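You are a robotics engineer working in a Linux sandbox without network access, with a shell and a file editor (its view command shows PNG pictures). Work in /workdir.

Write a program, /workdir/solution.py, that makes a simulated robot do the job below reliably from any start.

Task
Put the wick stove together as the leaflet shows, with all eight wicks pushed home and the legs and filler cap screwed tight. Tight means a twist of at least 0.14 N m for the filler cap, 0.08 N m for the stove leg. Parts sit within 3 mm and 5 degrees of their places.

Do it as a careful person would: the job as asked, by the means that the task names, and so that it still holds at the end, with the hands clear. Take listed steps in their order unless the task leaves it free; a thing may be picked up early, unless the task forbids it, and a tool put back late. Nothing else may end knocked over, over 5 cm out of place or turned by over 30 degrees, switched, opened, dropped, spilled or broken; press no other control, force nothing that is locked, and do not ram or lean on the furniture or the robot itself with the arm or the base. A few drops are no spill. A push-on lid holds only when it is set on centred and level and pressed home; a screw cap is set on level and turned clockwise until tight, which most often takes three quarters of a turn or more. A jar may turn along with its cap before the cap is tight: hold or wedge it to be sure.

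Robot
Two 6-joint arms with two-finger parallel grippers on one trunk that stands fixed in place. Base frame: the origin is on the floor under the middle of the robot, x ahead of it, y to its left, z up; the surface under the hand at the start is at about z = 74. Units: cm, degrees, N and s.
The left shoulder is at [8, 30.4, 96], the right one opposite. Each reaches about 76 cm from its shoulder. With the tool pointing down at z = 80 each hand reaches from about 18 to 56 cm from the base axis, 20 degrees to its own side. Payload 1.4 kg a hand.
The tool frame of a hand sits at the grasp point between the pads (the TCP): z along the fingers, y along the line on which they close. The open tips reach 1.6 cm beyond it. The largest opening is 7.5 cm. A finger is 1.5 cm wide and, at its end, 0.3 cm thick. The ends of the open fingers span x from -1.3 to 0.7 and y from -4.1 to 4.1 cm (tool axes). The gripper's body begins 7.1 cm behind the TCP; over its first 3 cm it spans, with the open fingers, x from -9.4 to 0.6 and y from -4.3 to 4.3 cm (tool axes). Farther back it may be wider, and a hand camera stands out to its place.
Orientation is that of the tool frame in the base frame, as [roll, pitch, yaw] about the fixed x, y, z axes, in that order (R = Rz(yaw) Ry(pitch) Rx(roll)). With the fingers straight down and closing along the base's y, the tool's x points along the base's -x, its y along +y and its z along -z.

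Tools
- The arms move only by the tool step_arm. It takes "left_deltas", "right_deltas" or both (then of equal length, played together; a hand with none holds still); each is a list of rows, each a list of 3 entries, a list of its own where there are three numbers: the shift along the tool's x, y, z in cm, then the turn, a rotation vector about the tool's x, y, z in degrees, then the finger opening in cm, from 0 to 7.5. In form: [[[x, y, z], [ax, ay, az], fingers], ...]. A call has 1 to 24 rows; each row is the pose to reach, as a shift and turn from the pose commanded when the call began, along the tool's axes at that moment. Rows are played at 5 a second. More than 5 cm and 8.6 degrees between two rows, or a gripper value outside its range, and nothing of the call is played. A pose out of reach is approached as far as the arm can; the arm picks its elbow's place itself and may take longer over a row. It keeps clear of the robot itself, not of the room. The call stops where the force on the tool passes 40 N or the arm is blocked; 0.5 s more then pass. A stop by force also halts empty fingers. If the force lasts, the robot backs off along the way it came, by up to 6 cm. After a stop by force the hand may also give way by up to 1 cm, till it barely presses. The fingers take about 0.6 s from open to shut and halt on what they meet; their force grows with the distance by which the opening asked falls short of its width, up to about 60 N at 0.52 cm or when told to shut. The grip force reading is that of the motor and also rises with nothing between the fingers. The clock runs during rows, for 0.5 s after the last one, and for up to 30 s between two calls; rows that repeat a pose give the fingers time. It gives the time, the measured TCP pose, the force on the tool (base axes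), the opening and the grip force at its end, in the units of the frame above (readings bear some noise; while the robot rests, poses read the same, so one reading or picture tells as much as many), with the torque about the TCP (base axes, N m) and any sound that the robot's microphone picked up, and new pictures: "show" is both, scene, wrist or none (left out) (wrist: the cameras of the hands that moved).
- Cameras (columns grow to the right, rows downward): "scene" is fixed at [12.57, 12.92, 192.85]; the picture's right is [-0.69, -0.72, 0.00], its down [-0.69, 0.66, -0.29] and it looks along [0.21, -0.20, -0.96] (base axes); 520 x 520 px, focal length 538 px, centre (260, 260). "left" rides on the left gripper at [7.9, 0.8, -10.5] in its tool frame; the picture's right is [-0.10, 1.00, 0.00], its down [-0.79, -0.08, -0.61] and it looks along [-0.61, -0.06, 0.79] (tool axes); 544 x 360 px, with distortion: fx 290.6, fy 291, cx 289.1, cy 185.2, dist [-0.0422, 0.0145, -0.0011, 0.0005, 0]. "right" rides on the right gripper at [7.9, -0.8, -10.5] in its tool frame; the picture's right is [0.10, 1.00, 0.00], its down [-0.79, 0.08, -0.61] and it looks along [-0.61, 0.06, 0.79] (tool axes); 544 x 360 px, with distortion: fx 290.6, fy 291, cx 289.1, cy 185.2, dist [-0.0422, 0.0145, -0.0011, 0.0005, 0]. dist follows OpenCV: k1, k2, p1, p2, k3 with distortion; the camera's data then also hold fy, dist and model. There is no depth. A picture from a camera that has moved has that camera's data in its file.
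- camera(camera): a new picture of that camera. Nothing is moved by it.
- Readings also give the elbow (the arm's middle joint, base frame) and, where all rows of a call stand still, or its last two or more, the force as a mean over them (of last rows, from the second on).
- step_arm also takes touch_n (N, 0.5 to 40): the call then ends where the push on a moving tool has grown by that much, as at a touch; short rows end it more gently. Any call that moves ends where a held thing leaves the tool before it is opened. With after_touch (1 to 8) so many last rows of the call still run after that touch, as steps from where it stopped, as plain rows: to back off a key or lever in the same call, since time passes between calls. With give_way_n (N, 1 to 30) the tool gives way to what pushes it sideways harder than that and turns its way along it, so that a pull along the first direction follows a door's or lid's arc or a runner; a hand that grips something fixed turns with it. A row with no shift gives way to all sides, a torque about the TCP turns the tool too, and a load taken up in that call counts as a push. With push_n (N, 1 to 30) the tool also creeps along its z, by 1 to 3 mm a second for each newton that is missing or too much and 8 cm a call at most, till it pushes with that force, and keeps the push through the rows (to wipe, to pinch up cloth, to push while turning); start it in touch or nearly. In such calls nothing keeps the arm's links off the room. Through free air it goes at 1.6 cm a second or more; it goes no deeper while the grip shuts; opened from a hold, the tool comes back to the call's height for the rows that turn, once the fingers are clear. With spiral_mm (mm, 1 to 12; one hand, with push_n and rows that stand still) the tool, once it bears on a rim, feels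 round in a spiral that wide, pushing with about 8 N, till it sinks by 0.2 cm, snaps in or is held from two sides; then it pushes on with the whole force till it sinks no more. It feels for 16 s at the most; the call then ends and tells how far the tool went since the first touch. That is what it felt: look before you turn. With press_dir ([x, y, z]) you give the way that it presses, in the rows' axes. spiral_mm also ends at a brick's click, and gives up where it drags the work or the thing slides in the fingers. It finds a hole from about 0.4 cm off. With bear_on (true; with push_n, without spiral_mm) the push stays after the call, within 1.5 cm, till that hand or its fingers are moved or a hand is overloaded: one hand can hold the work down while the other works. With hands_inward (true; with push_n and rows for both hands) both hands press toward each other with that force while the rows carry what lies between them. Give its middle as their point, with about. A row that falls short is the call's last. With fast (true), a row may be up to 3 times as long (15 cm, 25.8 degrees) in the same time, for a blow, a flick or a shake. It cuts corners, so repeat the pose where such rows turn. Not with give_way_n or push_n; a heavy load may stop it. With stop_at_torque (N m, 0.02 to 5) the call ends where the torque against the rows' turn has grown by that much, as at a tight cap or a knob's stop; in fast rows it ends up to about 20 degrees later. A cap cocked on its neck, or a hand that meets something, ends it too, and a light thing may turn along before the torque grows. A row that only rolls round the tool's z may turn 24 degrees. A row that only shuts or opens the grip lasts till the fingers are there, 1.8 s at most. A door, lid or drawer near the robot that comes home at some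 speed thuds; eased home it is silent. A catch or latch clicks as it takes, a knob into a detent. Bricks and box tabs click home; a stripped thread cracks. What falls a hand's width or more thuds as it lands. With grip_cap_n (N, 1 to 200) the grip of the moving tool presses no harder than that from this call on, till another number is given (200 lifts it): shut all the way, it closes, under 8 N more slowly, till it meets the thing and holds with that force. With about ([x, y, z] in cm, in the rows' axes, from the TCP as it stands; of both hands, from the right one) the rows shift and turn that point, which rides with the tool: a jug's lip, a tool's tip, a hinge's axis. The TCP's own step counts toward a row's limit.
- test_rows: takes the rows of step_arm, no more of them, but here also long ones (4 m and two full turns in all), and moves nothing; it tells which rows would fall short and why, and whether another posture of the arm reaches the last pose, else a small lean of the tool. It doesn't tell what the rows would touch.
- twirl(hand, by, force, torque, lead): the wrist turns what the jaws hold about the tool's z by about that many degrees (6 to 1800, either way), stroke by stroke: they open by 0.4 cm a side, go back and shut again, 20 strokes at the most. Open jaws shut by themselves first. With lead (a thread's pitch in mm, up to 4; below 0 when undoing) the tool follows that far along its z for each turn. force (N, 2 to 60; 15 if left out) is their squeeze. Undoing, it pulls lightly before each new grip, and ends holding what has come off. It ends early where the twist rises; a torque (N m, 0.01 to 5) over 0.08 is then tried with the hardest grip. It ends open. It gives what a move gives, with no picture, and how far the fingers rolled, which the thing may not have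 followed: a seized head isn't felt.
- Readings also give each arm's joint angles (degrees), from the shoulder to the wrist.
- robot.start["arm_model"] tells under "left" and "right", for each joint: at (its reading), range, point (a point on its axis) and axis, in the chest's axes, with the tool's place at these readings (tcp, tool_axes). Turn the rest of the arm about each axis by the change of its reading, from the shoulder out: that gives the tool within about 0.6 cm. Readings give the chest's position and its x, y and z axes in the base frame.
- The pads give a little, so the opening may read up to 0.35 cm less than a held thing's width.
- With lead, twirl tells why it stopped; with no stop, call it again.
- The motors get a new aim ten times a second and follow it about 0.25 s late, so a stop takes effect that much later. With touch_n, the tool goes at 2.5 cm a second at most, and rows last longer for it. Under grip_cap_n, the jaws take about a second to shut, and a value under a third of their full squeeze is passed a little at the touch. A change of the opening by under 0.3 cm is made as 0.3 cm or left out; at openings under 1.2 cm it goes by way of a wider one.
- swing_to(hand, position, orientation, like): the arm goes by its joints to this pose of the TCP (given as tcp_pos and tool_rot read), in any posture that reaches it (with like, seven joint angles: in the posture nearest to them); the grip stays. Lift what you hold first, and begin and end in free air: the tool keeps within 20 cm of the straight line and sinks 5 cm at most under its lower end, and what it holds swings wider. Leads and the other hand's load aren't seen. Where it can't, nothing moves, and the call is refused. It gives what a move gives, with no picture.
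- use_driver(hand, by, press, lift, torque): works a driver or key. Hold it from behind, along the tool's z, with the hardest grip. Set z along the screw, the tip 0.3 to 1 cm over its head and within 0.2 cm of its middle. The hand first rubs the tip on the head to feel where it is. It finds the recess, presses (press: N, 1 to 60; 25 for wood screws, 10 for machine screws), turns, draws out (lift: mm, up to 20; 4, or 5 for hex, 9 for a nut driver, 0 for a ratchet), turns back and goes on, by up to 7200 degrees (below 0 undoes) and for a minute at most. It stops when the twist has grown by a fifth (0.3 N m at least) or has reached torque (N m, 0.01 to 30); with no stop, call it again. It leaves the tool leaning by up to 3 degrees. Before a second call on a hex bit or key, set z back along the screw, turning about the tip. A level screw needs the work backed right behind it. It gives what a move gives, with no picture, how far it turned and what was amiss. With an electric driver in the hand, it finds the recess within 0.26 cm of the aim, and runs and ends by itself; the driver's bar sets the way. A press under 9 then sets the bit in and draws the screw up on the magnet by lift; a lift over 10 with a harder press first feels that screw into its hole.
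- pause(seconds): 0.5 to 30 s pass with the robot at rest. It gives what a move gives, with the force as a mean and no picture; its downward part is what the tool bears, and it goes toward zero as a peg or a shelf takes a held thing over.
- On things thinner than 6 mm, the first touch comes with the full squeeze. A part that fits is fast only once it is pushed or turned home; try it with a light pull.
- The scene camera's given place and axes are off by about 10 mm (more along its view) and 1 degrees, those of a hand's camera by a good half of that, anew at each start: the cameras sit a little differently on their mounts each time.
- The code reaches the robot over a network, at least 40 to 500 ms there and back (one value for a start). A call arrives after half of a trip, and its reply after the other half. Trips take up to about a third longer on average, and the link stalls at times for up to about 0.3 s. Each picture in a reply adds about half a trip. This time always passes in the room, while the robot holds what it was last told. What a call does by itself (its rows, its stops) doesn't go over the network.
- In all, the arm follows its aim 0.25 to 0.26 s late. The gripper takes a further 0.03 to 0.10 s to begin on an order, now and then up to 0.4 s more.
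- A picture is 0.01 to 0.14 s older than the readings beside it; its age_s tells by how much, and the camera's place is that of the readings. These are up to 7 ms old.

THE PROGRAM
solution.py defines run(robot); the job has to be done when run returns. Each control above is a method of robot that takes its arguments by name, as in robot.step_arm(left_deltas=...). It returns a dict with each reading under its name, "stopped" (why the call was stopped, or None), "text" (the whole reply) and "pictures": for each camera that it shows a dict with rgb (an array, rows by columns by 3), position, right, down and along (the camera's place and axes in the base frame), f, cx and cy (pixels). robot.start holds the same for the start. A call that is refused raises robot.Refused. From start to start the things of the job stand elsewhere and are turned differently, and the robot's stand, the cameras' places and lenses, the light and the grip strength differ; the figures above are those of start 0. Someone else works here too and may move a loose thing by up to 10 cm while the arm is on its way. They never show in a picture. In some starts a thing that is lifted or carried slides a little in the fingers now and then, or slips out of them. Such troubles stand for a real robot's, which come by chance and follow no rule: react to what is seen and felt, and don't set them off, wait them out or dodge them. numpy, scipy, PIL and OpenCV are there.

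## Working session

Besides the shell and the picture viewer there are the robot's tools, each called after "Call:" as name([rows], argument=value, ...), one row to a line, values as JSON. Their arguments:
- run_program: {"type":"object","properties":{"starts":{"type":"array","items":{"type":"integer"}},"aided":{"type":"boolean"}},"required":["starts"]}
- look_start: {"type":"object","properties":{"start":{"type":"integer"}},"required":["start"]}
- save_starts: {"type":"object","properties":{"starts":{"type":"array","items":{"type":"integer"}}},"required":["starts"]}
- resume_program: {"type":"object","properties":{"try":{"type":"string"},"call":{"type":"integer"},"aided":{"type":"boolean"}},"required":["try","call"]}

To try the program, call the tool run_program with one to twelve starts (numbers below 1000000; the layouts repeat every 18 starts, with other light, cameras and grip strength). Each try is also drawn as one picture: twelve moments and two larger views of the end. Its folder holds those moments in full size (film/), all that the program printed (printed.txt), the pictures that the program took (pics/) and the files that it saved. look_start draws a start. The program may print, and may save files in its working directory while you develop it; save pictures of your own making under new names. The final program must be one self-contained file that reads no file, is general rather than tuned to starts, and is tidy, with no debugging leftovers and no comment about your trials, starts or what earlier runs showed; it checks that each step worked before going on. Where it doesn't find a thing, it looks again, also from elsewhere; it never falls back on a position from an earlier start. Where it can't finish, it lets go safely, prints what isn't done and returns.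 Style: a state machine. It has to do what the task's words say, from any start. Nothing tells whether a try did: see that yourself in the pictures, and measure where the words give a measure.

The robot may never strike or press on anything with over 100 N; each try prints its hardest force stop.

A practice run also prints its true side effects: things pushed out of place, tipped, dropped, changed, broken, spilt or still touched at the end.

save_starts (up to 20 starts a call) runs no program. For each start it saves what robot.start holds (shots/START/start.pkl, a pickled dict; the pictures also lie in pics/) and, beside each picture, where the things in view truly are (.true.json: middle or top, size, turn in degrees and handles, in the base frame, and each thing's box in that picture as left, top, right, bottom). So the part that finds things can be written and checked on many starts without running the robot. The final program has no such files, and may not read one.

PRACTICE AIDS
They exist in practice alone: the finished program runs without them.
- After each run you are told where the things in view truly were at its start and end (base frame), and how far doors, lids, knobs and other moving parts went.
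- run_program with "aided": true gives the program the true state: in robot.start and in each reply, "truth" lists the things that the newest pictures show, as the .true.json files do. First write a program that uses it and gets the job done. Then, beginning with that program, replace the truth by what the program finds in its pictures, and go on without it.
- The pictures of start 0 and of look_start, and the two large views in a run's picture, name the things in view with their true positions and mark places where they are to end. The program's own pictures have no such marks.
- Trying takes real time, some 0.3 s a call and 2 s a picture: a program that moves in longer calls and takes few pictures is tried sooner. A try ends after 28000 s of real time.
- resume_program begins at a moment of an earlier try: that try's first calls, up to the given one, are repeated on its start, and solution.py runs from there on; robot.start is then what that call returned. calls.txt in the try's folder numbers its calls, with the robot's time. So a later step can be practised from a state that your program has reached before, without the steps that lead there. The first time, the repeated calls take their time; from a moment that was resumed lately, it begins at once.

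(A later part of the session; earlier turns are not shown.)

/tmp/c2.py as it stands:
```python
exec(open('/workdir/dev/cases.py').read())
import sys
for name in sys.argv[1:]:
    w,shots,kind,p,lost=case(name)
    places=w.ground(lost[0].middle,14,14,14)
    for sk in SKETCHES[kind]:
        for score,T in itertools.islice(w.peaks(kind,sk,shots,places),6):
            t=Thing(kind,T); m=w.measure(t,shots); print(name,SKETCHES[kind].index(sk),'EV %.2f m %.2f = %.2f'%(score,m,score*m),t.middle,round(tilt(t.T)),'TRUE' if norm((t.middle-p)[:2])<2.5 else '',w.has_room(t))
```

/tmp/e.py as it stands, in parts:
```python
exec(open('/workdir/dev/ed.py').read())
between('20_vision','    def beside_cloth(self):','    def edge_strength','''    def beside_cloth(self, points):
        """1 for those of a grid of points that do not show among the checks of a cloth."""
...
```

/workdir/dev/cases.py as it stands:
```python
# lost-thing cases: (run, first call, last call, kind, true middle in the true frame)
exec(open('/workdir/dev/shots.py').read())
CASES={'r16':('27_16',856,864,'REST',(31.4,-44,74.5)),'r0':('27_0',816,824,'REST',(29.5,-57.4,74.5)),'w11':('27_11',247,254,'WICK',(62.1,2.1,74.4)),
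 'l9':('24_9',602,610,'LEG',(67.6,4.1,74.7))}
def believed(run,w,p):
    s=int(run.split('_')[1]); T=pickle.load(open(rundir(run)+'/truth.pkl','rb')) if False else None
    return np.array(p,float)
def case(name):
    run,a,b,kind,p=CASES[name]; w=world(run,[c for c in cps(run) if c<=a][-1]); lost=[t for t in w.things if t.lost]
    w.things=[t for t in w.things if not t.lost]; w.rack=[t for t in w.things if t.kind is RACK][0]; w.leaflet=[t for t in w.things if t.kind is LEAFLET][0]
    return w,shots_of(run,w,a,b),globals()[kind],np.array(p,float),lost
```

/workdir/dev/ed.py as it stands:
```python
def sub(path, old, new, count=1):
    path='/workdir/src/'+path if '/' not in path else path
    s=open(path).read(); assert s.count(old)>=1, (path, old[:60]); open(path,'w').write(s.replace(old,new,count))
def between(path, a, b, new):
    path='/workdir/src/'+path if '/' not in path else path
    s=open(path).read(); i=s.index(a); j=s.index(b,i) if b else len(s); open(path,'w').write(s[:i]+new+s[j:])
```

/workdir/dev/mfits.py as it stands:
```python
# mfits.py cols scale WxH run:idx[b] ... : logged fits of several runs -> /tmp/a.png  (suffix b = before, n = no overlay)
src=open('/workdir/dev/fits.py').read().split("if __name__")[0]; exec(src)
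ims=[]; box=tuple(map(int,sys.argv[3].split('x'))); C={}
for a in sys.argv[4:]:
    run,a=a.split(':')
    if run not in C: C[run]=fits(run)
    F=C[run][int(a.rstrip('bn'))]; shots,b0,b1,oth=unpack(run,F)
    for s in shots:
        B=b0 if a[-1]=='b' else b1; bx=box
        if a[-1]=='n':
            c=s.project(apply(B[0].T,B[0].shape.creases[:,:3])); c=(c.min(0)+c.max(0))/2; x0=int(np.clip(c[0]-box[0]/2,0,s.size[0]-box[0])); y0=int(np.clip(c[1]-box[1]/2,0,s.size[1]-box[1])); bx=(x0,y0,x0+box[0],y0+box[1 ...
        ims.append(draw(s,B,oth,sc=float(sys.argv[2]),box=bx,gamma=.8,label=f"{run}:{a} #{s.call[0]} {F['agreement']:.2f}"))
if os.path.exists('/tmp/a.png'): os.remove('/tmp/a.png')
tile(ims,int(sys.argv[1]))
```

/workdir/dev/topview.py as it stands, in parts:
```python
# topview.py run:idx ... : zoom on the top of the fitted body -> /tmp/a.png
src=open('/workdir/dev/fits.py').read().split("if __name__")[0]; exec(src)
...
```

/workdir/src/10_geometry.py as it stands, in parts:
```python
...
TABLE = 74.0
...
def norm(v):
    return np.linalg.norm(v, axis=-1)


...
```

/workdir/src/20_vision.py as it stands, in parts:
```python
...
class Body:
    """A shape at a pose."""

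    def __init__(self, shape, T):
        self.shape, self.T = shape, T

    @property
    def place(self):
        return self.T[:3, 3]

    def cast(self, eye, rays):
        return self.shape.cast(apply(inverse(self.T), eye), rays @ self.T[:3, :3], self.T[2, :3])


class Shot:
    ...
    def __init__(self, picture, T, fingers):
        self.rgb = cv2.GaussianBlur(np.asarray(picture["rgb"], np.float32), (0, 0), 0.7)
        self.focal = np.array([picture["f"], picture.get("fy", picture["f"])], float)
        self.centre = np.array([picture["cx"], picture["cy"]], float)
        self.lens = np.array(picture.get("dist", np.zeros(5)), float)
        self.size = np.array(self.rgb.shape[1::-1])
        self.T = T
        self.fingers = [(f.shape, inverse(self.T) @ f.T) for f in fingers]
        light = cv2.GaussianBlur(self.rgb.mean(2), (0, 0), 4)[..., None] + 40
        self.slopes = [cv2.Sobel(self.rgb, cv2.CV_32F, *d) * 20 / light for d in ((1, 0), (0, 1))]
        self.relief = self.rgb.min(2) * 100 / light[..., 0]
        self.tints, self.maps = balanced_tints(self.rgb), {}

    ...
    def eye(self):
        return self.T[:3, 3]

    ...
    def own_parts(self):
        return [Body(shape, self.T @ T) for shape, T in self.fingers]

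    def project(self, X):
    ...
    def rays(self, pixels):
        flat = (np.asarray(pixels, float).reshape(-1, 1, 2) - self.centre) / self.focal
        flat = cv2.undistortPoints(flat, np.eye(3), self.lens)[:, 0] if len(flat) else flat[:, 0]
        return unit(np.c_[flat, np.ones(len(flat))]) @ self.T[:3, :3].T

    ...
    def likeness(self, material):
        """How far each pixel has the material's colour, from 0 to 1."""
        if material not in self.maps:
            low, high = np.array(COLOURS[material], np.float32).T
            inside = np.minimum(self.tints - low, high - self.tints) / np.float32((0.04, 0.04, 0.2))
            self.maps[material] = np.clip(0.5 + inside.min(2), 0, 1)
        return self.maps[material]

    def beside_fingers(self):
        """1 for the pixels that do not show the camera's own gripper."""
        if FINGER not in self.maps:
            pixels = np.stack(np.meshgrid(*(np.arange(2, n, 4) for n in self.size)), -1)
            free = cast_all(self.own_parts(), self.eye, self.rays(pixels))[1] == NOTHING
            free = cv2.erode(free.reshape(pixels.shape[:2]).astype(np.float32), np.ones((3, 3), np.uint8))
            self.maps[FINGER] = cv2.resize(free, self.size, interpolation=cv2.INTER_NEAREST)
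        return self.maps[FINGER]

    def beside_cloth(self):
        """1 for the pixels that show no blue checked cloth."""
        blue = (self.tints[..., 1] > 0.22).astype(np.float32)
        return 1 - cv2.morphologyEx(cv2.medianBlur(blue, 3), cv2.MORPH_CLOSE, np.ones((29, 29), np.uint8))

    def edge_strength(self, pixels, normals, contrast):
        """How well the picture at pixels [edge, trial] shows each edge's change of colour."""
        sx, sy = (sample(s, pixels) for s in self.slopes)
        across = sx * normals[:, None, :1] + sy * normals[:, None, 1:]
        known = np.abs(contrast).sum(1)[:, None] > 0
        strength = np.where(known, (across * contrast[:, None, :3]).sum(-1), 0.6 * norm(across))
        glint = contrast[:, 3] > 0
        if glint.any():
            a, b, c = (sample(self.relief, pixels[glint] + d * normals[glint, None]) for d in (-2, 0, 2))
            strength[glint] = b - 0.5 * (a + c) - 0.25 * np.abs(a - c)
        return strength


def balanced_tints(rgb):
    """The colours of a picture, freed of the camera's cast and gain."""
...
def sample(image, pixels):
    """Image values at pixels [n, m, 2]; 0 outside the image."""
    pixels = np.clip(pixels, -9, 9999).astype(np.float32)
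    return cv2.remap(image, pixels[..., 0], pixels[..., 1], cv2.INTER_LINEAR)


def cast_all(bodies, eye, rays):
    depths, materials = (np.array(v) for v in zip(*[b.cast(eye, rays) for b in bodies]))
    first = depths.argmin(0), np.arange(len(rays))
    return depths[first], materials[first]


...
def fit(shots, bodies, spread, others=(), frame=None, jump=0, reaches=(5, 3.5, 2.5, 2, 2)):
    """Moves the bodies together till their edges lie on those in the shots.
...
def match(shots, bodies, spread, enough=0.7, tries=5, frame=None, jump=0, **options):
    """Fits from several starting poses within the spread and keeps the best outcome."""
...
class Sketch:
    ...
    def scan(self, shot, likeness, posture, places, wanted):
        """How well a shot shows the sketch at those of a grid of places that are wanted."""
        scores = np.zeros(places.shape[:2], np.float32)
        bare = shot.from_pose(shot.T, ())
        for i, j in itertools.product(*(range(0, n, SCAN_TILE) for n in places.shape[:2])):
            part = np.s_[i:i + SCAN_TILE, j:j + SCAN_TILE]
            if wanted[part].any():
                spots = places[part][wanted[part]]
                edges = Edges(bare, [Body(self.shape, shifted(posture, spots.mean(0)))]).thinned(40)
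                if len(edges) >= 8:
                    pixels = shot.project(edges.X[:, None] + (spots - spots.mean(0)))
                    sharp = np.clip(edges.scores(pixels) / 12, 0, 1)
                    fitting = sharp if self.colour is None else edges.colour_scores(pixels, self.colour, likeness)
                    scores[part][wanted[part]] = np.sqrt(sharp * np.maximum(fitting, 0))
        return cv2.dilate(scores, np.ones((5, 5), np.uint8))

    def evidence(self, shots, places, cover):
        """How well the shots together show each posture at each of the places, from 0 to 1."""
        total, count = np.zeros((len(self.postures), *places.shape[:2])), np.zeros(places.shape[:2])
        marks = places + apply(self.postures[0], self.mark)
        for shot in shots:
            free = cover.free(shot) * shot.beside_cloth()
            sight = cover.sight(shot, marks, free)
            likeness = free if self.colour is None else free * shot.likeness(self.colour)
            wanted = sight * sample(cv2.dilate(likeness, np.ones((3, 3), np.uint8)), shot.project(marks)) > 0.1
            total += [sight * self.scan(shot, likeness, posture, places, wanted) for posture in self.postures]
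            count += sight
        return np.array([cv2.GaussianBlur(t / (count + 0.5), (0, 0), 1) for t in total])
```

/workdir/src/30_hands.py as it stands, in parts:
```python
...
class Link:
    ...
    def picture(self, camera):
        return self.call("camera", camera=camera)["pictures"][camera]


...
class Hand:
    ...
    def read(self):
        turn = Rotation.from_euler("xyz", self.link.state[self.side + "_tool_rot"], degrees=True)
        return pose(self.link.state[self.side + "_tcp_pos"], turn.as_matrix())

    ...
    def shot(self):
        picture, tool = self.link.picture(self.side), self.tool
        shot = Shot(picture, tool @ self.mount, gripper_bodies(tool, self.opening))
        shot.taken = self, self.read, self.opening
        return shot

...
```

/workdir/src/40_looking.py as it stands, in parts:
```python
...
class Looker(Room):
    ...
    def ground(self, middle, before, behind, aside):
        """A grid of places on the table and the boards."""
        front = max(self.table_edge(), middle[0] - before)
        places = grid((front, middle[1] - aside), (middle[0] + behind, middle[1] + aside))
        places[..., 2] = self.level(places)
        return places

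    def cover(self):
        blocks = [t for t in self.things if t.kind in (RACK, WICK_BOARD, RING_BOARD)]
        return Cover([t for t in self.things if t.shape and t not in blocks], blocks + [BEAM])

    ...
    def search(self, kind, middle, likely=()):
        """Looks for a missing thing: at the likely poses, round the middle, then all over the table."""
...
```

```bash
cd /workdir && sed -i "s/'20_vision'/'20_vision.py'/" /tmp/e.py && python3 /tmp/e.py && python3 /tmp/c2.py r16 r0
```

```text
r16 0 EV 0.46 m 0.52 = 0.24 [ 36.71 -49.67  75.51] 0  True
r16 0 EV 0.43 m 0.43 = 0.19 [ 35.9 -48.2  75.5] 0  True
r16 0 EV 0.41 m 0.41 = 0.17 [ 39.37 -52.23  75.53] 0  True
r16 0 EV 0.40 m 0.43 = 0.17 [ 36.54 -53.47  75.54] 0  True
r16 0 EV 0.39 m 0.48 = 0.19 [ 38.24 -46.97  75.52] 0  True
r16 0 EV 0.38 m 0.42 = 0.16 [ 30.35 -50.66  75.52] 0  True
r16 1 EV 0.53 m 0.60 = 0.32 [ 29.9  -44.58  75.05] 88 TRUE True
r16 1 EV 0.49 m 0.49 = 0.24 [ 40.42 -54.35  74.43] 90  True
r16 1 EV 0.36 m 0.45 = 0.16 [ 40.15 -51.75  74.42] 90  True
r16 1 EV 0.35 m 0.46 = 0.16 [ 35.83 -48.58  74.44] 90  True
r16 1 EV 0.32 m 0.44 = 0.14 [ 35.69 -54.03  74.44] 90  True
r16 1 EV 0.32 m 0.47 = 0.15 [ 23.68 -53.69  74.41] 90  True
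r0 0 EV 0.47 m 0.47 = 0.22 [ 40.82 -52.33  74.96] 28  True
r0 0 EV 0.44 m 0.40 = 0.17 [ 33.21 -57.02  75.51] 0  True
r0 0 EV 0.43 m 0.54 = 0.23 [ 31.02 -51.04  75.4 ] 7  True
r0 0 EV 0.42 m 0.49 = 0.21 [ 42.55 -56.26  75.52] 0  True
r0 0 EV 0.40 m 0.46 = 0.19 [ 34.   -50.13  75.47] 0  True
r0 0 EV 0.40 m 0.46 = 0.18 [ 39.44 -58.25  75.52] 0  True
r0 1 EV 0.45 m 0.65 = 0.29 [ 31.42 -57.44  74.5 ] 90 TRUE True
r0 1 EV 0.39 m 0.36 = 0.14 [ 42.41 -55.54  74.43] 90  True
r0 1 EV 0.37 m 0.42 = 0.16 [ 44.12 -56.63  74.42] 90  True
r0 1 EV 0.37 m 0.40 = 0.15 [ 37.96 -51.16  74.44] 90  True
r0 1 EV 0.37 m 0.50 = 0.18 [ 39.9  -57.22  74.43] 90  True
r0 1 EV 0.36 m 0.50 = 0.18 [ 35.68 -57.44  74.46] 90  True
```

```bash
cd /workdir && cat > /tmp/c3.py <<'E'
exec(open('/workdir/dev/cases.py').read())
rows=[]
for name,ks in (('r16',(1,2)),('r0',(2,3))):
    w,shots,kind,p,lost=case(name)
    places=w.ground(np.array([34,-52,74.]),14,14,14)[:84,:92]
    for k in ks:
        s=shots[k]; px=s.project(places)
        g=lambda a:np.repeat((255*a)[...,None],3,2)
        r=[sample(s.rgb,px),g(sample(s.checks,px)),g(s.beside_cloth(places)),g(sample(s.likeness(LIT),px))]
        rows.append(np.hstack([cv2.resize(x,(276,252),interpolation=cv2.INTER_NEAREST) for x in r]))
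cv2.imwrite('/tmp/a.png',np.vstack(rows)[...,::-1])
E
python3 /tmp/c3.py
```

```text
[ WARN:0@1.515] global loadsave.cpp:1063 imwrite_ Unsupported depth image for selected encoder is fallbacked to CV_8U.
```

View /tmp/a.png

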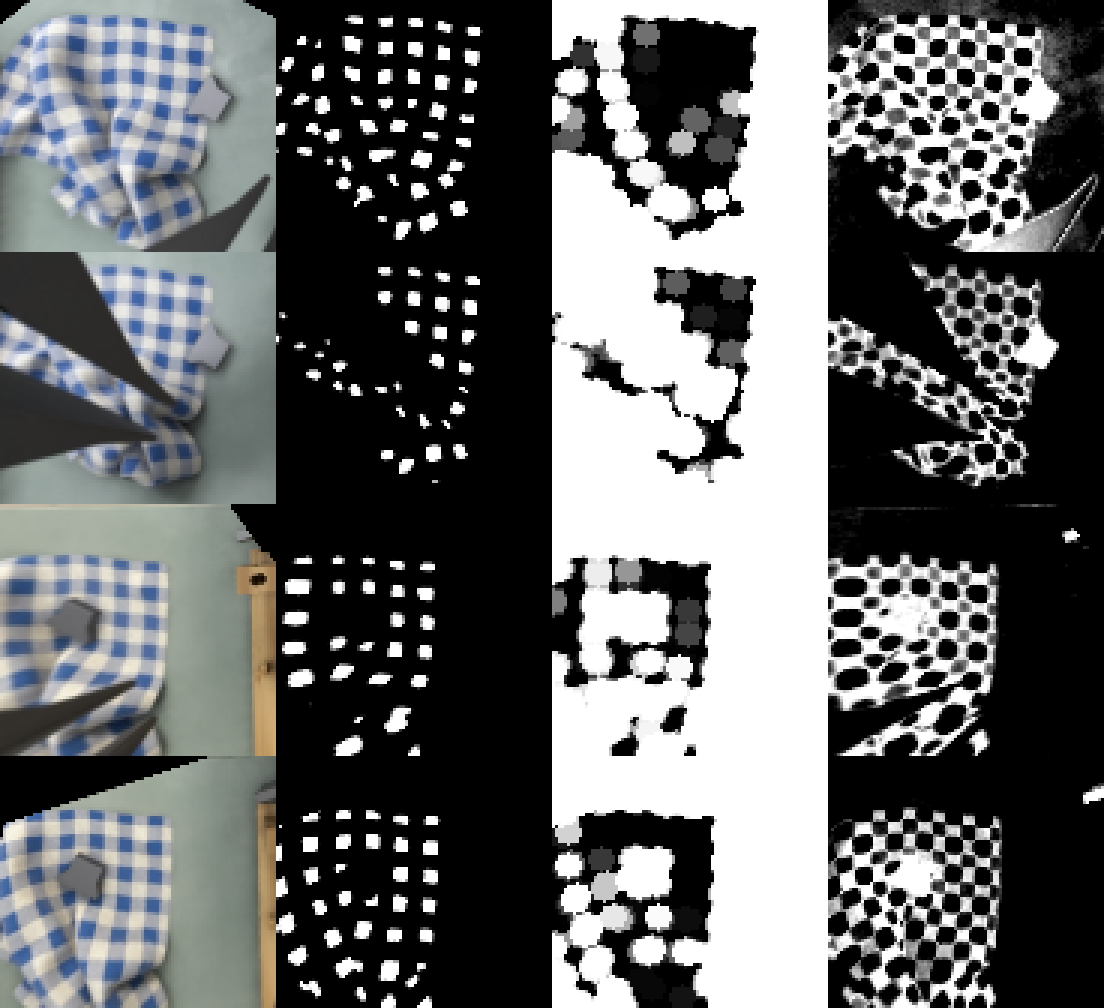

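```bash
cd /workdir && cat > /tmp/e.py <<'E'
exec(open('/workdir/dev/ed.py').read())
V='20_vision.py'
between(V,'    def beside_cloth(self, points):','    def edge_strength','''    def beside_cloth(self, points, material):
        """Which of a grid of points show off the cloth, or in a patch of the material larger than its checks."""
        pixels = self.project(points)
        patch = cv2.blur(sample(self.likeness(material), pixels), (8, 8)) if material else 0 * pixels[..., 0]
        return (sample(self.cloth, pixels) < 0.5) | (grown(patch, 5) > 0.8)

''')
sub(V,'''        self.checks = cv2.medianBlur(self.likeness(BLUE), 3)
        self.cloth = cv2.dilate(self.checks, np.ones((21, 21), np.uint8))
''','''        self.cloth = grown(cv2.medianBlur(self.likeness(BLUE), 5), 33)
''')
sub(V,'shot.beside_cloth(marks)','shot.beside_cloth(marks, self.colour)')
sub(V,'BLUE: ((-2, 0.0), (0.3, 3), (-3, 2))','BLUE: ((-2, 0.03), (0.22, 3), (-3, 2))')
sub(V,'sample(cv2.dilate(likeness, np.ones((3, 3), np.uint8)), shot.project(marks))','sample(grown(likeness, 3), shot.project(marks))')
sub(V,'cv2.dilate(scores, np.ones((5, 5), np.uint8))','grown(scores, 5)')
sub(V,'''def cast_all(''','''def grown(image, size):
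    return cv2.dilate(image, np.ones((size, size), np.uint8))


def cast_all(''')
sub(V,'''            free = cast_all(self.own_parts(), self.eye, self.rays(pixels))[1] == NOTHING
            free = cv2.erode(free.reshape(pixels.shape[:2]).astype(np.float32), np.ones((3, 3), np.uint8))
''','''            own = cast_all(self.own_parts(), self.eye, self.rays(pixels))[1] != NOTHING
            free = 1 - grown(own.reshape(pixels.shape[:2]).astype(np.float32), 3)
''')
E
python3 /tmp/e.py; python3 /tmp/c2.py r16 r0
```

```text
r16 0 EV 0.49 m 0.52 = 0.25 [ 36.71 -49.67  75.51] 0  True
r16 0 EV 0.36 m 0.40 = 0.14 [ 28.77 -44.13  75.52] 0  True
r16 0 EV 0.35 m 0.43 = 0.15 [ 39.19 -50.77  75.53] 0  True
r16 0 EV 0.33 m 0.54 = 0.18 [ 29.01 -54.55  75.49] 0  True
r16 0 EV 0.31 m 0.31 = 0.10 [ 31.27 -44.75  75.52] 0 TRUE True
r16 0 EV 0.30 m 0.44 = 0.13 [ 36.6  -53.49  75.52] 0  True
r16 1 EV 0.58 m 0.59 = 0.34 [ 30.21 -45.17  74.48] 90 TRUE True
r16 1 EV 0.46 m 0.50 = 0.23 [ 39.52 -53.41  74.43] 90  True
r16 1 EV 0.35 m 0.40 = 0.14 [ 36.13 -48.59  74.41] 90  True
r16 1 EV 0.31 m 0.37 = 0.11 [ 31.8  -46.51  74.41] 90  True
r16 1 EV 0.30 m 0.36 = 0.11 [ 29.92 -47.58  74.41] 90  True
r16 1 EV 0.30 m 0.44 = 0.13 [ 39.45 -50.97  74.44] 90  True
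r0 0 EV 0.42 m 0.51 = 0.21 [ 32.39 -51.13  75.41] 8  True
r0 0 EV 0.36 m 0.39 = 0.14 [ 29.34 -53.81  75.52] 0  True
r0 0 EV 0.35 m 0.52 = 0.18 [ 32.5  -54.4   75.54] 0  True
r0 0 EV 0.34 m 0.41 = 0.14 [ 30.69 -56.61  75.5 ] 0 TRUE True
r0 0 EV 0.33 m 0.44 = 0.15 [ 38.45 -52.12  75.51] 0  True
r0 0 EV 0.31 m 0.44 = 0.13 [ 42.78 -54.39  75.46] 0  True
r0 1 EV 0.45 m 0.67 = 0.30 [ 31.3  -57.7   74.47] 90 TRUE True
r0 1 EV 0.36 m 0.49 = 0.17 [ 30.7  -54.23  73.91] 66  True
r0 1 EV 0.35 m 0.47 = 0.16 [ 44.39 -54.09  74.42] 90  True
r0 1 EV 0.34 m 0.46 = 0.16 [ 36.85 -51.95  74.41] 90  True
r0 1 EV 0.33 m 0.44 = 0.15 [ 37.99 -56.98  74.43] 90  True
r0 1 EV 0.32 m 0.47 = 0.15 [ 35.29 -58.43  74.41] 90  True
```

```bash
cd /workdir && cat > /tmp/c3.py <<'E'
exec(open('/workdir/dev/cases.py').read())
rows=[]
for name,ks in (('r16',(0,1,3)),('r0',(2,3))):
    w,shots,kind,p,lost=case(name)
    places=w.ground(np.array([34,-52,74.]),14,14,14)[:84,:92]
    for k in ks:
        s=shots[k]; px=s.project(places)
        g=lambda a:np.repeat((255.*a)[...,None],3,2).astype(np.float32)
        r=[sample(s.rgb,px),g(sample(s.cloth,px)),g(s.beside_cloth(places,LIT)),g(sample(s.likeness(LIT),px)),g(sample(s.tints[...,1],px)*2)]
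        rows.append(np.hstack([cv2.resize(x,(184,168),interpolation=cv2.INTER_NEAREST) for x in r]))
        print(cv2.blur(sample(s.likeness(LIT),px),(8,8)).max())
cv2.imwrite('/tmp/a.png',np.vstack(rows)[...,::-1].clip(0,255).astype(np.uint8))
E
python3 /tmp/c3.py
```

```text
1.0
0.9970824
0.998449
0.9890435
0.9999699
```

View /tmp/a.png

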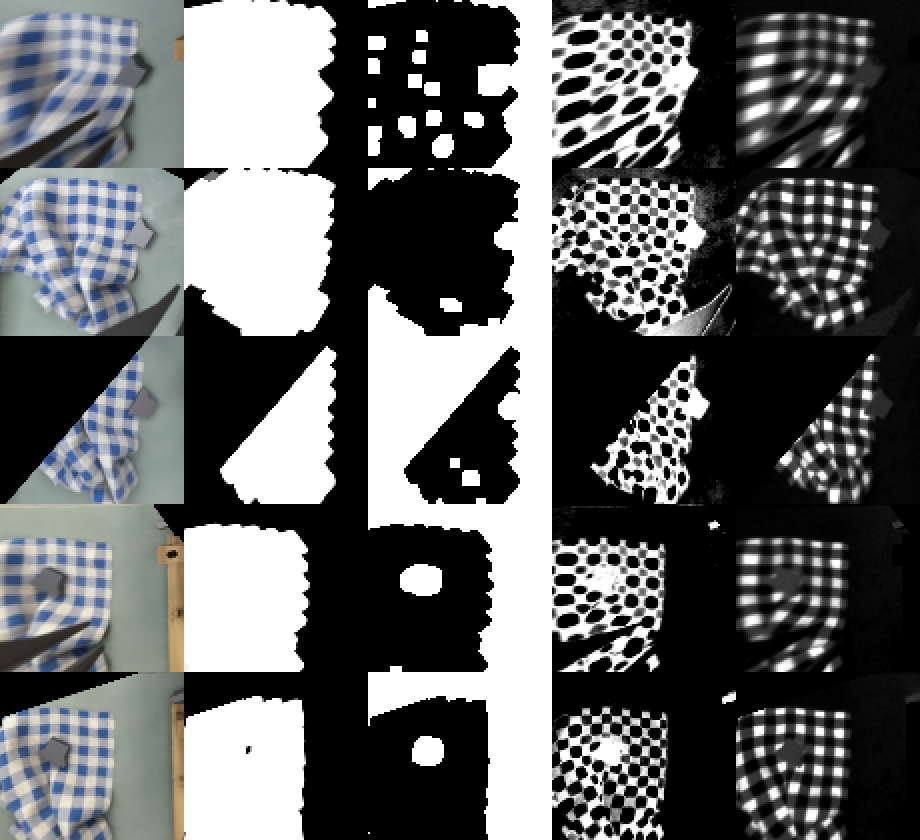

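```bash
cd /workdir && cat > /tmp/e.py <<'E'
exec(open('/workdir/dev/ed.py').read())
V='20_vision.py'
sub(V,'(grown(patch, 5) > 0.8)','(grown(patch, 5) > 0.88)')
between(V,'''            free = cover.free(shot)
''','''        return np.array([cv2.Gauss''','''            free, plain = cover.free(shot), shot.beside_cloth(marks, self.colour)
            sight = cover.sight(shot, marks, free)
            likeness = free if self.colour is None else free * shot.likeness(self.colour)
            wanted = sight * plain * sample(grown(likeness, 3), shot.project(marks)) > 0.1
            total += [sight * self.scan(shot, likeness, posture, places, wanted) for posture in self.postures]
            count += sight * np.where(plain, 1, 0.3)
''')
E
python3 /tmp/e.py; python3 /tmp/c2.py r16 r0; grep -n "EV\|TROUBLE\|^-- \|PLAN" runs/027_start17/log.txt | awk '/TROUBLE/{f=1} f' | cut -c1-150 | head -70
```

```text
r16 0 EV 0.46 m 0.42 = 0.19 [ 36.84 -49.82  75.52] 0  True
r16 0 EV 0.39 m 0.37 = 0.15 [ 29.7  -45.27  75.52] 0 TRUE True
r16 0 EV 0.34 m 0.36 = 0.12 [ 37.62 -53.28  75.54] 0  True
r16 0 EV 0.30 m 0.41 = 0.12 [ 31.67 -45.67  75.54] 0 TRUE True
r16 0 EV 0.28 m 0.35 = 0.10 [ 29.99 -43.64  75.53] 0 TRUE True
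r16 0 EV 0.28 m 0.42 = 0.12 [ 35.65 -48.25  75.52] 0  True
r16 1 EV 0.68 m 0.38 = 0.26 [ 29.2  -44.83  74.04] 58 TRUE True
r16 1 EV 0.50 m 0.59 = 0.30 [ 30.21 -45.17  74.48] 90 TRUE True
r16 1 EV 0.37 m 0.45 = 0.17 [ 40.2  -51.77  74.42] 90  True
r16 1 EV 0.25 m 0.47 = 0.12 [ 28.91 -48.76  74.08] 107  True
r16 1 EV 0.24 m 0.45 = 0.11 [ 40.76 -53.76  74.45] 90  True
r16 1 EV 0.23 m 0.18 = 0.04 [ 24.33 -43.95  74.41] 90  True
r0 0 EV 0.47 m 0.41 = 0.20 [ 30.66 -56.9   75.51] 1 TRUE True
r0 0 EV 0.46 m 0.57 = 0.27 [ 30.87 -52.43  75.45] 1  True
r0 0 EV 0.45 m 0.58 = 0.26 [ 32.58 -54.39  75.53] 0  True
r0 0 EV 0.39 m 0.40 = 0.15 [ 29.22 -53.45  74.88] 17  True
r0 0 EV 0.30 m 0.47 = 0.14 [ 33.64 -52.57  75.46] 0  True
r0 0 EV 0.29 m 0.47 = 0.14 [ 29.55 -56.34  75.5 ] 0 TRUE True
r0 1 EV 0.62 m 0.50 = 0.31 [ 32.11 -54.72  74.43] 90  True
r0 1 EV 0.58 m 0.47 = 0.27 [ 29.14 -54.41  74.46] 90  True
r0 1 EV 0.54 m 0.39 = 0.21 [ 31.71 -57.8   74.42] 90 TRUE True
r0 1 EV 0.45 m 0.39 = 0.18 [ 29.66 -56.98  74.45] 90 TRUE True
r0 1 EV 0.40 m 0.49 = 0.20 [ 30.92 -58.65  74.44] 90 TRUE True
r0 1 EV 0.32 m 0.47 = 0.15 [ 44.4  -54.09  74.41] 90  True
287:!! TROUBLE the wick slipped out of the fingers
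288:-- recover wick (array([ 2.14, -0.61,  7.1 ]), 27)
301:   EV wick 4 0.39@59,29 0.36@56,29 0.32@40,29 0.29@62,29 1.6s
313:-- fetch wick 
314:   PLAN wick [35.01 -6.67 75.71] 3s left 20 0.8 2.1 
315:-- pick_up wick 
322:-- carry wick 
325:-- insert wick 
524:-- press wick (array([0.82, 0.79, 5.3 ]), 0)
538:-- release wick (array([ 3.73, -0.83,  3.6 ]), 36)
542:-- inspect wick 
553:!! TROUBLE the wick does not sit right
554:-- recover wick (array([ 0.46, -1.79,  7.  ]), 23)
569:   EV wick 4 0.38@38,29 0.35@43,29 0.29@48,29 0.14@57,4 1.2s
575:-- fetch wick 
576:   PLAN wick [ 35.32 -10.23  75.55] 3s left 20 0.8 2.5 
577:-- pick_up wick 
584:-- carry wick 
587:-- insert wick 
901:-- press wick (array([1.81, 0.65, 6.9 ]), 24)
915:-- release wick (array([-0.15,  1.03,  5.4 ]), 1)
919:-- inspect wick 
930:!! TROUBLE the wick does not sit right
931:-- recover wick (array([-0.25,  1.04,  5.4 ]), 1)
936:-- regrip wick 
944:-- press wick (array([-0.13,  1.22,  5.5 ]), 1)
958:-- release wick (array([-0.03,  1.21,  5.4 ]), 1)
962:-- inspect wick 
975:!! TROUBLE the wick does not sit right
976:-- recover wick (array([1.73, 0.76, 7.  ]), 24)
981:-- regrip wick 
993:!! TROUBLE the wick is not where it was
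994:-- recover wick (array([1.73, 0.76, 7.  ]), 24)
1010:-- fetch wick 
1011:   PLAN wick [ 35.16 -12.11  75.48] 5s left 30 0.8 3.3 
1012:-- pick_up wick 
1020:!! TROUBLE the fingers missed the wick
1021:-- recover wick (array([1.73, 0.76, 7.  ]), 24)
1039:   EV wick 4 0.36@28,-16 0.35@28,-21 0.32@28,-11 0.27@28,-24 2.7s
1067:   EV wick 6 0.48@42,-39 0.48@39,-39 0.48@59,8 0.43@57,5 14.1s
1077:-- fetch wick 
1078:   PLAN wick [ 35.48 -13.99  75.5 ] 6s left 30 0.8 3.4 
1079:-- pick_up wick 
1089:-- carry wick 
1092:-- insert wick 
1240:-- press wick (array([0.74, 0.19, 6.4 ]), 6)
1254:-- release wick (array([ 3.77, -1.24,  3.6 ]), 35)
1258:-- inspect wick 
1270:!! TROUBLE the wick does not sit right
1271:-- recover wick (array([ 1.48, -2.44,  6.5 ]), 37)
1276:-- regrip wick 
1284:!! TROUBLE the fingers missed the wick
1285:-- give_up wick 
1286:-- finish wick 
```

```bash
cd /workdir && cat > /tmp/c4.py <<'E'
exec(open('/workdir/dev/cases.py').read())
rows=[]
for name in ('r16','r0'):
    w,shots,kind,p,lost=case(name); A=[];B=[]
    for s in shots[:4]:
        px=s.project(p); x,y=px.astype(int)
        edge=np.hypot(*[norm(a) for a in s.slopes])
        n,lab,st,_=cv2.connectedComponentsWithStats((edge<5).astype(np.uint8),connectivity=4)
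        d=norm(p-s.eye); sc=s.focal[0]/d; area=st[lab,4]*(lab>0)/sc**2/((s.eye[2]-74)/d)
        keep=grown((area>3).astype(np.float32),5)
        dark=(s.tints[...,2]<-0.6)&(s.tints[...,1]<0.2)
        paint=s.cloth*(1-keep)*~dark
        tab=np.median(s.rgb[(np.abs(s.tints)<(0.03,0.03,0.2)).all(2)],0)
        out=s.rgb*(1-paint[...,None])+paint[...,None]*tab
        cut=lambda im:cv2.resize(np.pad(im,((50,50),(50,50),(0,0)))[y:y+100,x:x+100].astype(np.uint8),None,fx=2.4,fy=2.4)
        A.append(cut(out)); B.append(cut(np.repeat(np.clip(edge*20,0,255)[...,None],3,2)))
    rows+=[np.hstack(A),np.hstack(B)]
cv2.imwrite('/tmp/a.png',np.vstack(rows)[...,::-1])
E
python3 /tmp/c4.py
```

```text
(no output)
```

View /tmp/a.png

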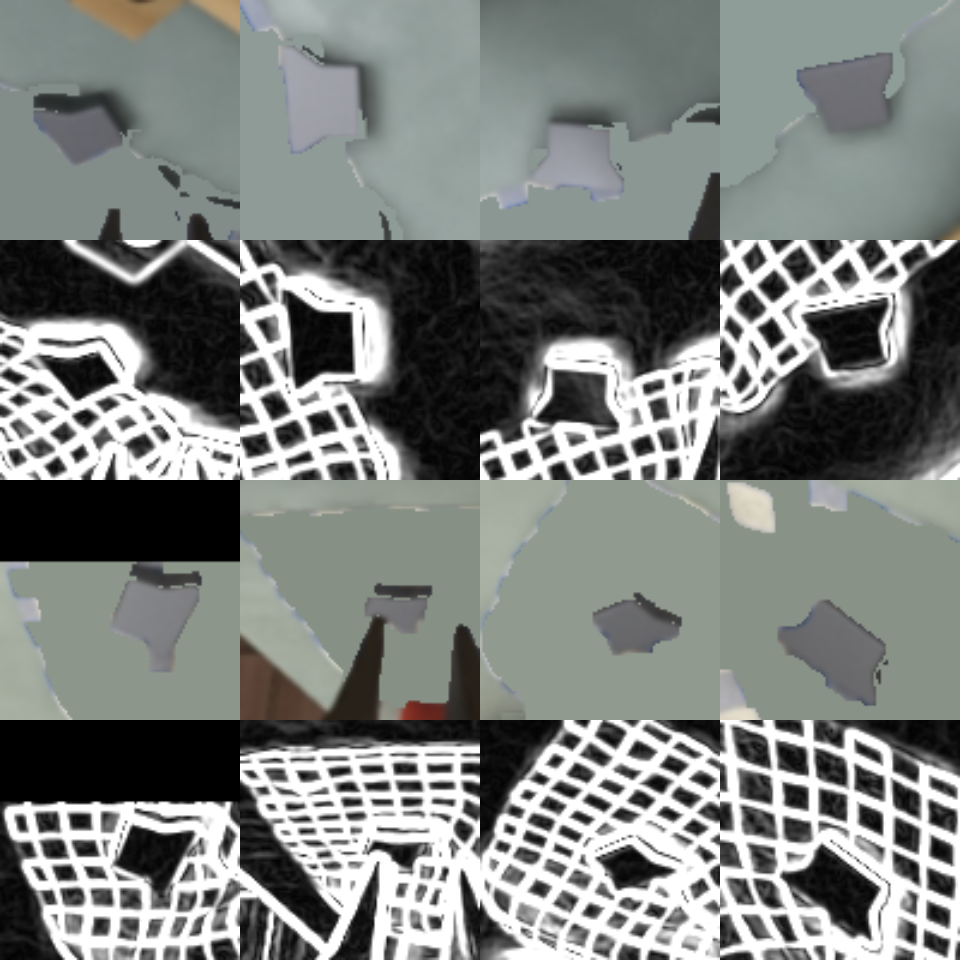

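```bash
cd /workdir && cp bak/src_ctx11a/20_vision.py src/ && cat > /tmp/e.py <<'E'
exec(open('/workdir/dev/ed.py').read())
V='20_vision.py'
between(V,'    def beside_cloth(self):','    def edge_strength','''    def without_cloth(self):
        """The same picture with a blue checked cloth painted over, but not the larger faces that lie on it."""
        red, blue, light = np.moveaxis(self.tints, 2, 0)
        cloth = grown(cv2.medianBlur(np.uint8((blue > 0.22) & (red < 0.03)), 5), 33)
        plain = np.uint8(np.hypot(*map(norm, self.slopes)) < 5)
        _, patches, sizes, middles = cv2.connectedComponentsWithStats(plain, connectivity=4)
        rays = self.rays(middles)
        stretch = rays @ self.T[:3, 2] / np.maximum(-rays[:, 2], 0.1)
        areas = sizes[:, cv2.CC_STAT_AREA] * ((self.eye[2] - TABLE) / self.focal[0]) ** 2 * stretch ** 3
        kept = grown(plain * (areas > 2.8)[patches], 5) | (blue < -0.2) | (blue < 0.2) & (light < -0.6)
        table = self.rgb.reshape(-1, 3)[np.abs(self.tints).sum(2).argmin()]
        shot = copy.copy(self)
        shot.take_in(np.where((cloth > kept)[..., None], table, self.rgb))
        return shot

''')
between(V,'''        self.rgb = cv2.GaussianBlur(np.asarray(picture''','''        self.focal =''','')
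between(V,'''        light = cv2.GaussianBlur(self.rgb.mean(2)''','''    @property
    def eye''','''        self.take_in(cv2.GaussianBlur(np.asarray(picture["rgb"], np.float32), (0, 0), 0.7))

    def take_in(self, rgb):
        light = cv2.GaussianBlur(rgb.mean(2), (0, 0), 4)[..., None] + 40
        self.slopes = [cv2.Sobel(rgb, cv2.CV_32F, *d) * 20 / light for d in ((1, 0), (0, 1))]
        self.relief = rgb.min(2) * 100 / light[..., 0]
        self.rgb, self.tints, self.maps = rgb, balanced_tints(rgb), {}

''')
sub(V,'free = cover.free(shot) * shot.beside_cloth()','free = cover.free(shot)')
sub(V,'sample(cv2.dilate(likeness, np.ones((3, 3), np.uint8)), shot.project(marks))','sample(grown(likeness, 3), shot.project(marks))')
sub(V,'cv2.dilate(scores, np.ones((5, 5), np.uint8))','grown(scores, 5)')
sub(V,'''def cast_all(''','''def grown(image, size):
    return cv2.dilate(image, np.ones((size, size), np.uint8))


def cast_all(''')
sub(V,'''            free = cast_all(self.own_parts(), self.eye, self.rays(pixels))[1] == NOTHING
            free = cv2.erode(free.reshape(pixels.shape[:2]).astype(np.float32), np.ones((3, 3), np.uint8))
''','''            own = cast_all(self.own_parts(), self.eye, self.rays(pixels))[1] != NOTHING
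            free = 1 - grown(own.reshape(pixels.shape[:2]).astype(np.float32), 3)
''')
E
python3 /tmp/e.py; sed -i 's/    places=w.ground(lost/    shots=[s.without_cloth() for s in shots]; places=w.ground(lost/' /tmp/c2.py; python3 /tmp/c2.py r16 r0
```

```text
Traceback (most recent call last):
  File "/tmp/c2.py", line 4, in <module>
    w,shots,kind,p,lost=case(name)
                        ~~~~^^^^^^
  File "<string>", line 11, in case
  File "<string>", line 16, in shots_of
  File "/workdir/src/20_vision.py", line 164, in __init__
    self.size = np.array(self.rgb.shape[1::-1])
                         ^^^^^^^^
AttributeError: 'Shot' object has no attribute 'rgb'
```

```bash
cd /workdir && sed -i 's/self.size = np.array(self.rgb.shape\[1::-1\])/self.size = np.array(np.shape(picture["rgb"])[1::-1])/' src/20_vision.py;  python3 /tmp/c2.py r16 r0
```

```text
r16 0 EV 0.21 m 0.26 = 0.06 [ 29.43 -42.77  75.51] 0 TRUE True
r16 1 EV 0.45 m 0.50 = 0.23 [ 29.84 -44.59  75.08] 90 TRUE True
r0 0 EV 0.24 m 0.29 = 0.07 [ 31.98 -57.31  74.09] 15 TRUE True
r0 1 EV 0.48 m 0.55 = 0.26 [ 31.34 -57.99  74.44] 90 TRUE True
```

```bash
cd /workdir && cat > /tmp/s1.py <<'E'
import glob,re,collections,numpy as np
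R=collections.defaultdict(list); bad=[]
for d in sorted(glob.glob('runs/02[3467]_start*')):
    txt=open(d+'/log.txt').read()
    for blk in re.split(r'\n(?=-- )',txt):
        m=re.match(r'-- (pick_up) (.*?) ?\n',blk)
        if not m: continue
        kind=m[2].strip(); by=collections.OrderedDict()
        for f in re.finditer(r'fit(\d+) (.*?) \[(\d+)\] a=(\S+) n=(\d+)',blk):
            if f[2]==kind: by.setdefault(f[3],[]).append((float(f[4]),int(f[5]),int(f[1])))
        v=[max(x) for x in by.values()]
        t=re.search(r'TROUBLE (.*)',blk)
        if t and 'slipped' not in t[1]: bad.append((d[5:],kind,v,t[1][-22:]))
        elif v: R[kind].append(v[-1][0])
for k,v in R.items(): print(k,len(v),np.percentile(v,[0,5,25,50,75]).round(2))
for b in bad: print(*b)
E
python3 /tmp/s1.py
```

```text
filler cap 20 [0.93 0.94 1.   1.   1.  ]
wick 140 [0.71 0.85 0.95 0.98 1.  ]
narrow sleeve 13 [0.6  0.7  0.78 0.85 0.89]
flame spreader 13 [0.55 0.6  0.71 0.86 0.91]
wide sleeve 11 [0.74 0.79 0.84 0.87 0.9 ]
casing 11 [0.6  0.67 0.76 0.84 0.88]
leg 33 [0.49 0.54 0.6  0.66 0.7 ]
top ring 9 [0.61 0.64 0.69 0.69 0.77]
pan rest 43 [0.   0.44 0.66 0.77 0.88]
024_start11 wide sleeve [(0.18, 116, 394), (0.06, 69, 397)] ve is not where it was
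024_start11 wide sleeve [(0.06, 108, 400), (0.05, 102, 402)] ve is not where it was
024_start11 wide sleeve [(0.15, 89, 406), (0.74, 87, 409), (0.61, 62, 411), (0.41, 32, 413)] ve is not where it was
024_start11 wide sleeve [(0.3, 141, 417), (0.14, 166, 419)] ve is not where it was
024_start11 wide sleeve [(0.13, 116, 427), (0.32, 131, 429)] ve is not where it was
024_start11 wide sleeve [(0.3, 33, 433), (0.4, 50, 435)] ve is not where it was
024_start13 pan rest [(0.48, 50, 371), (0.48, 50, 375)]  right arm was held up
024_start13 pan rest [(0.16, 51, 386), (0.18, 66, 390)] st is not where it was
024_start14 wick [(0.96, 56, 154), (0.96, 57, 155)] ingers missed the wick
024_start14 narrow sleeve [(0.53, 89, 192), (0.54, 93, 194)] ssed the narrow sleeve
024_start14 leg [(0.44, 103, 320)] fingers missed the leg
024_start14 leg [(0.61, 84, 331), (0.5, 56, 333), (0.57, 47, 335), (0.86, 14, 336)] ot be gripped that way
024_start14 leg [(0.49, 86, 339), (0.39, 77, 340)] eg is not where it was
024_start8 wick [(0.71, 48, 151), (0.75, 32, 152), (0.82, 33, 153), (0.86, 29, 154)] ingers missed the wick
024_start8 wick [(0.77, 48, 156), (0.68, 31, 158), (0.83, 30, 159)] ingers missed the wick
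024_start8 wide sleeve [(0.22, 101, 234), (0.54, 129, 235), (0.28, 109, 237)] ve is not where it was
024_start8 wide sleeve [(0.36, 102, 241), (0.42, 43, 243)] ve is not where it was
024_start8 wide sleeve [(0.28, 94, 250), (0.3, 53, 252)] ve is not where it was
024_start8 wide sleeve [(0.28, 71, 255), (0.21, 100, 258)] ve is not where it was
024_start8 wide sleeve [(0.26, 107, 262), (0.21, 85, 263)] ve is not where it was
024_start8 wide sleeve [(0.45, 67, 267), (0.3, 91, 269), (0.25, 80, 272)] ve is not where it was
024_start9 leg [(0.49, 97, 331), (0.49, 100, 332)] ot be gripped that way
027_start0 narrow sleeve [(0.72, 120, 198)] ssed the narrow sleeve
027_start0 pan rest [(0.5, 68, 469), (0.51, 37, 473)] st is not where it was
027_start11 wick [(0.13, 54, 137), (0.15, 47, 141)] ck is not where it was
027_start11 wick [(0.7, 86, 360)] ingers missed the wick
027_start11 wick [(0.73, 86, 364)] ingers missed the wick
027_start11 wick [(0.73, 86, 368)] ingers missed the wick
027_start14 wick [(0.28, 57, 203), (0.13, 53, 206)] ck is not where it was
027_start14 wick [(0.74, 19, 301)] t hand has no free way
027_start16 pan rest [(0.31, 77, 501), (0.34, 62, 507)] st is not where it was
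027_start16 pan rest [(0.35, 62, 563), (0.4, 63, 565)] st is not where it was
027_start17 wick [(0.71, 42, 394)] ingers missed the wick
027_start8 pan rest [(0.14, 49, 415), (0.06, 49, 417)] st is not where it was
```

```bash
cd /workdir && python3 dev/mfits.py 4 1.3 220x220 27_11:360 27_14:301 27_17:394 24_14:320 27_11:360n 27_14:301n 27_17:394n 24_14:320n
```

```text
(no output)
```

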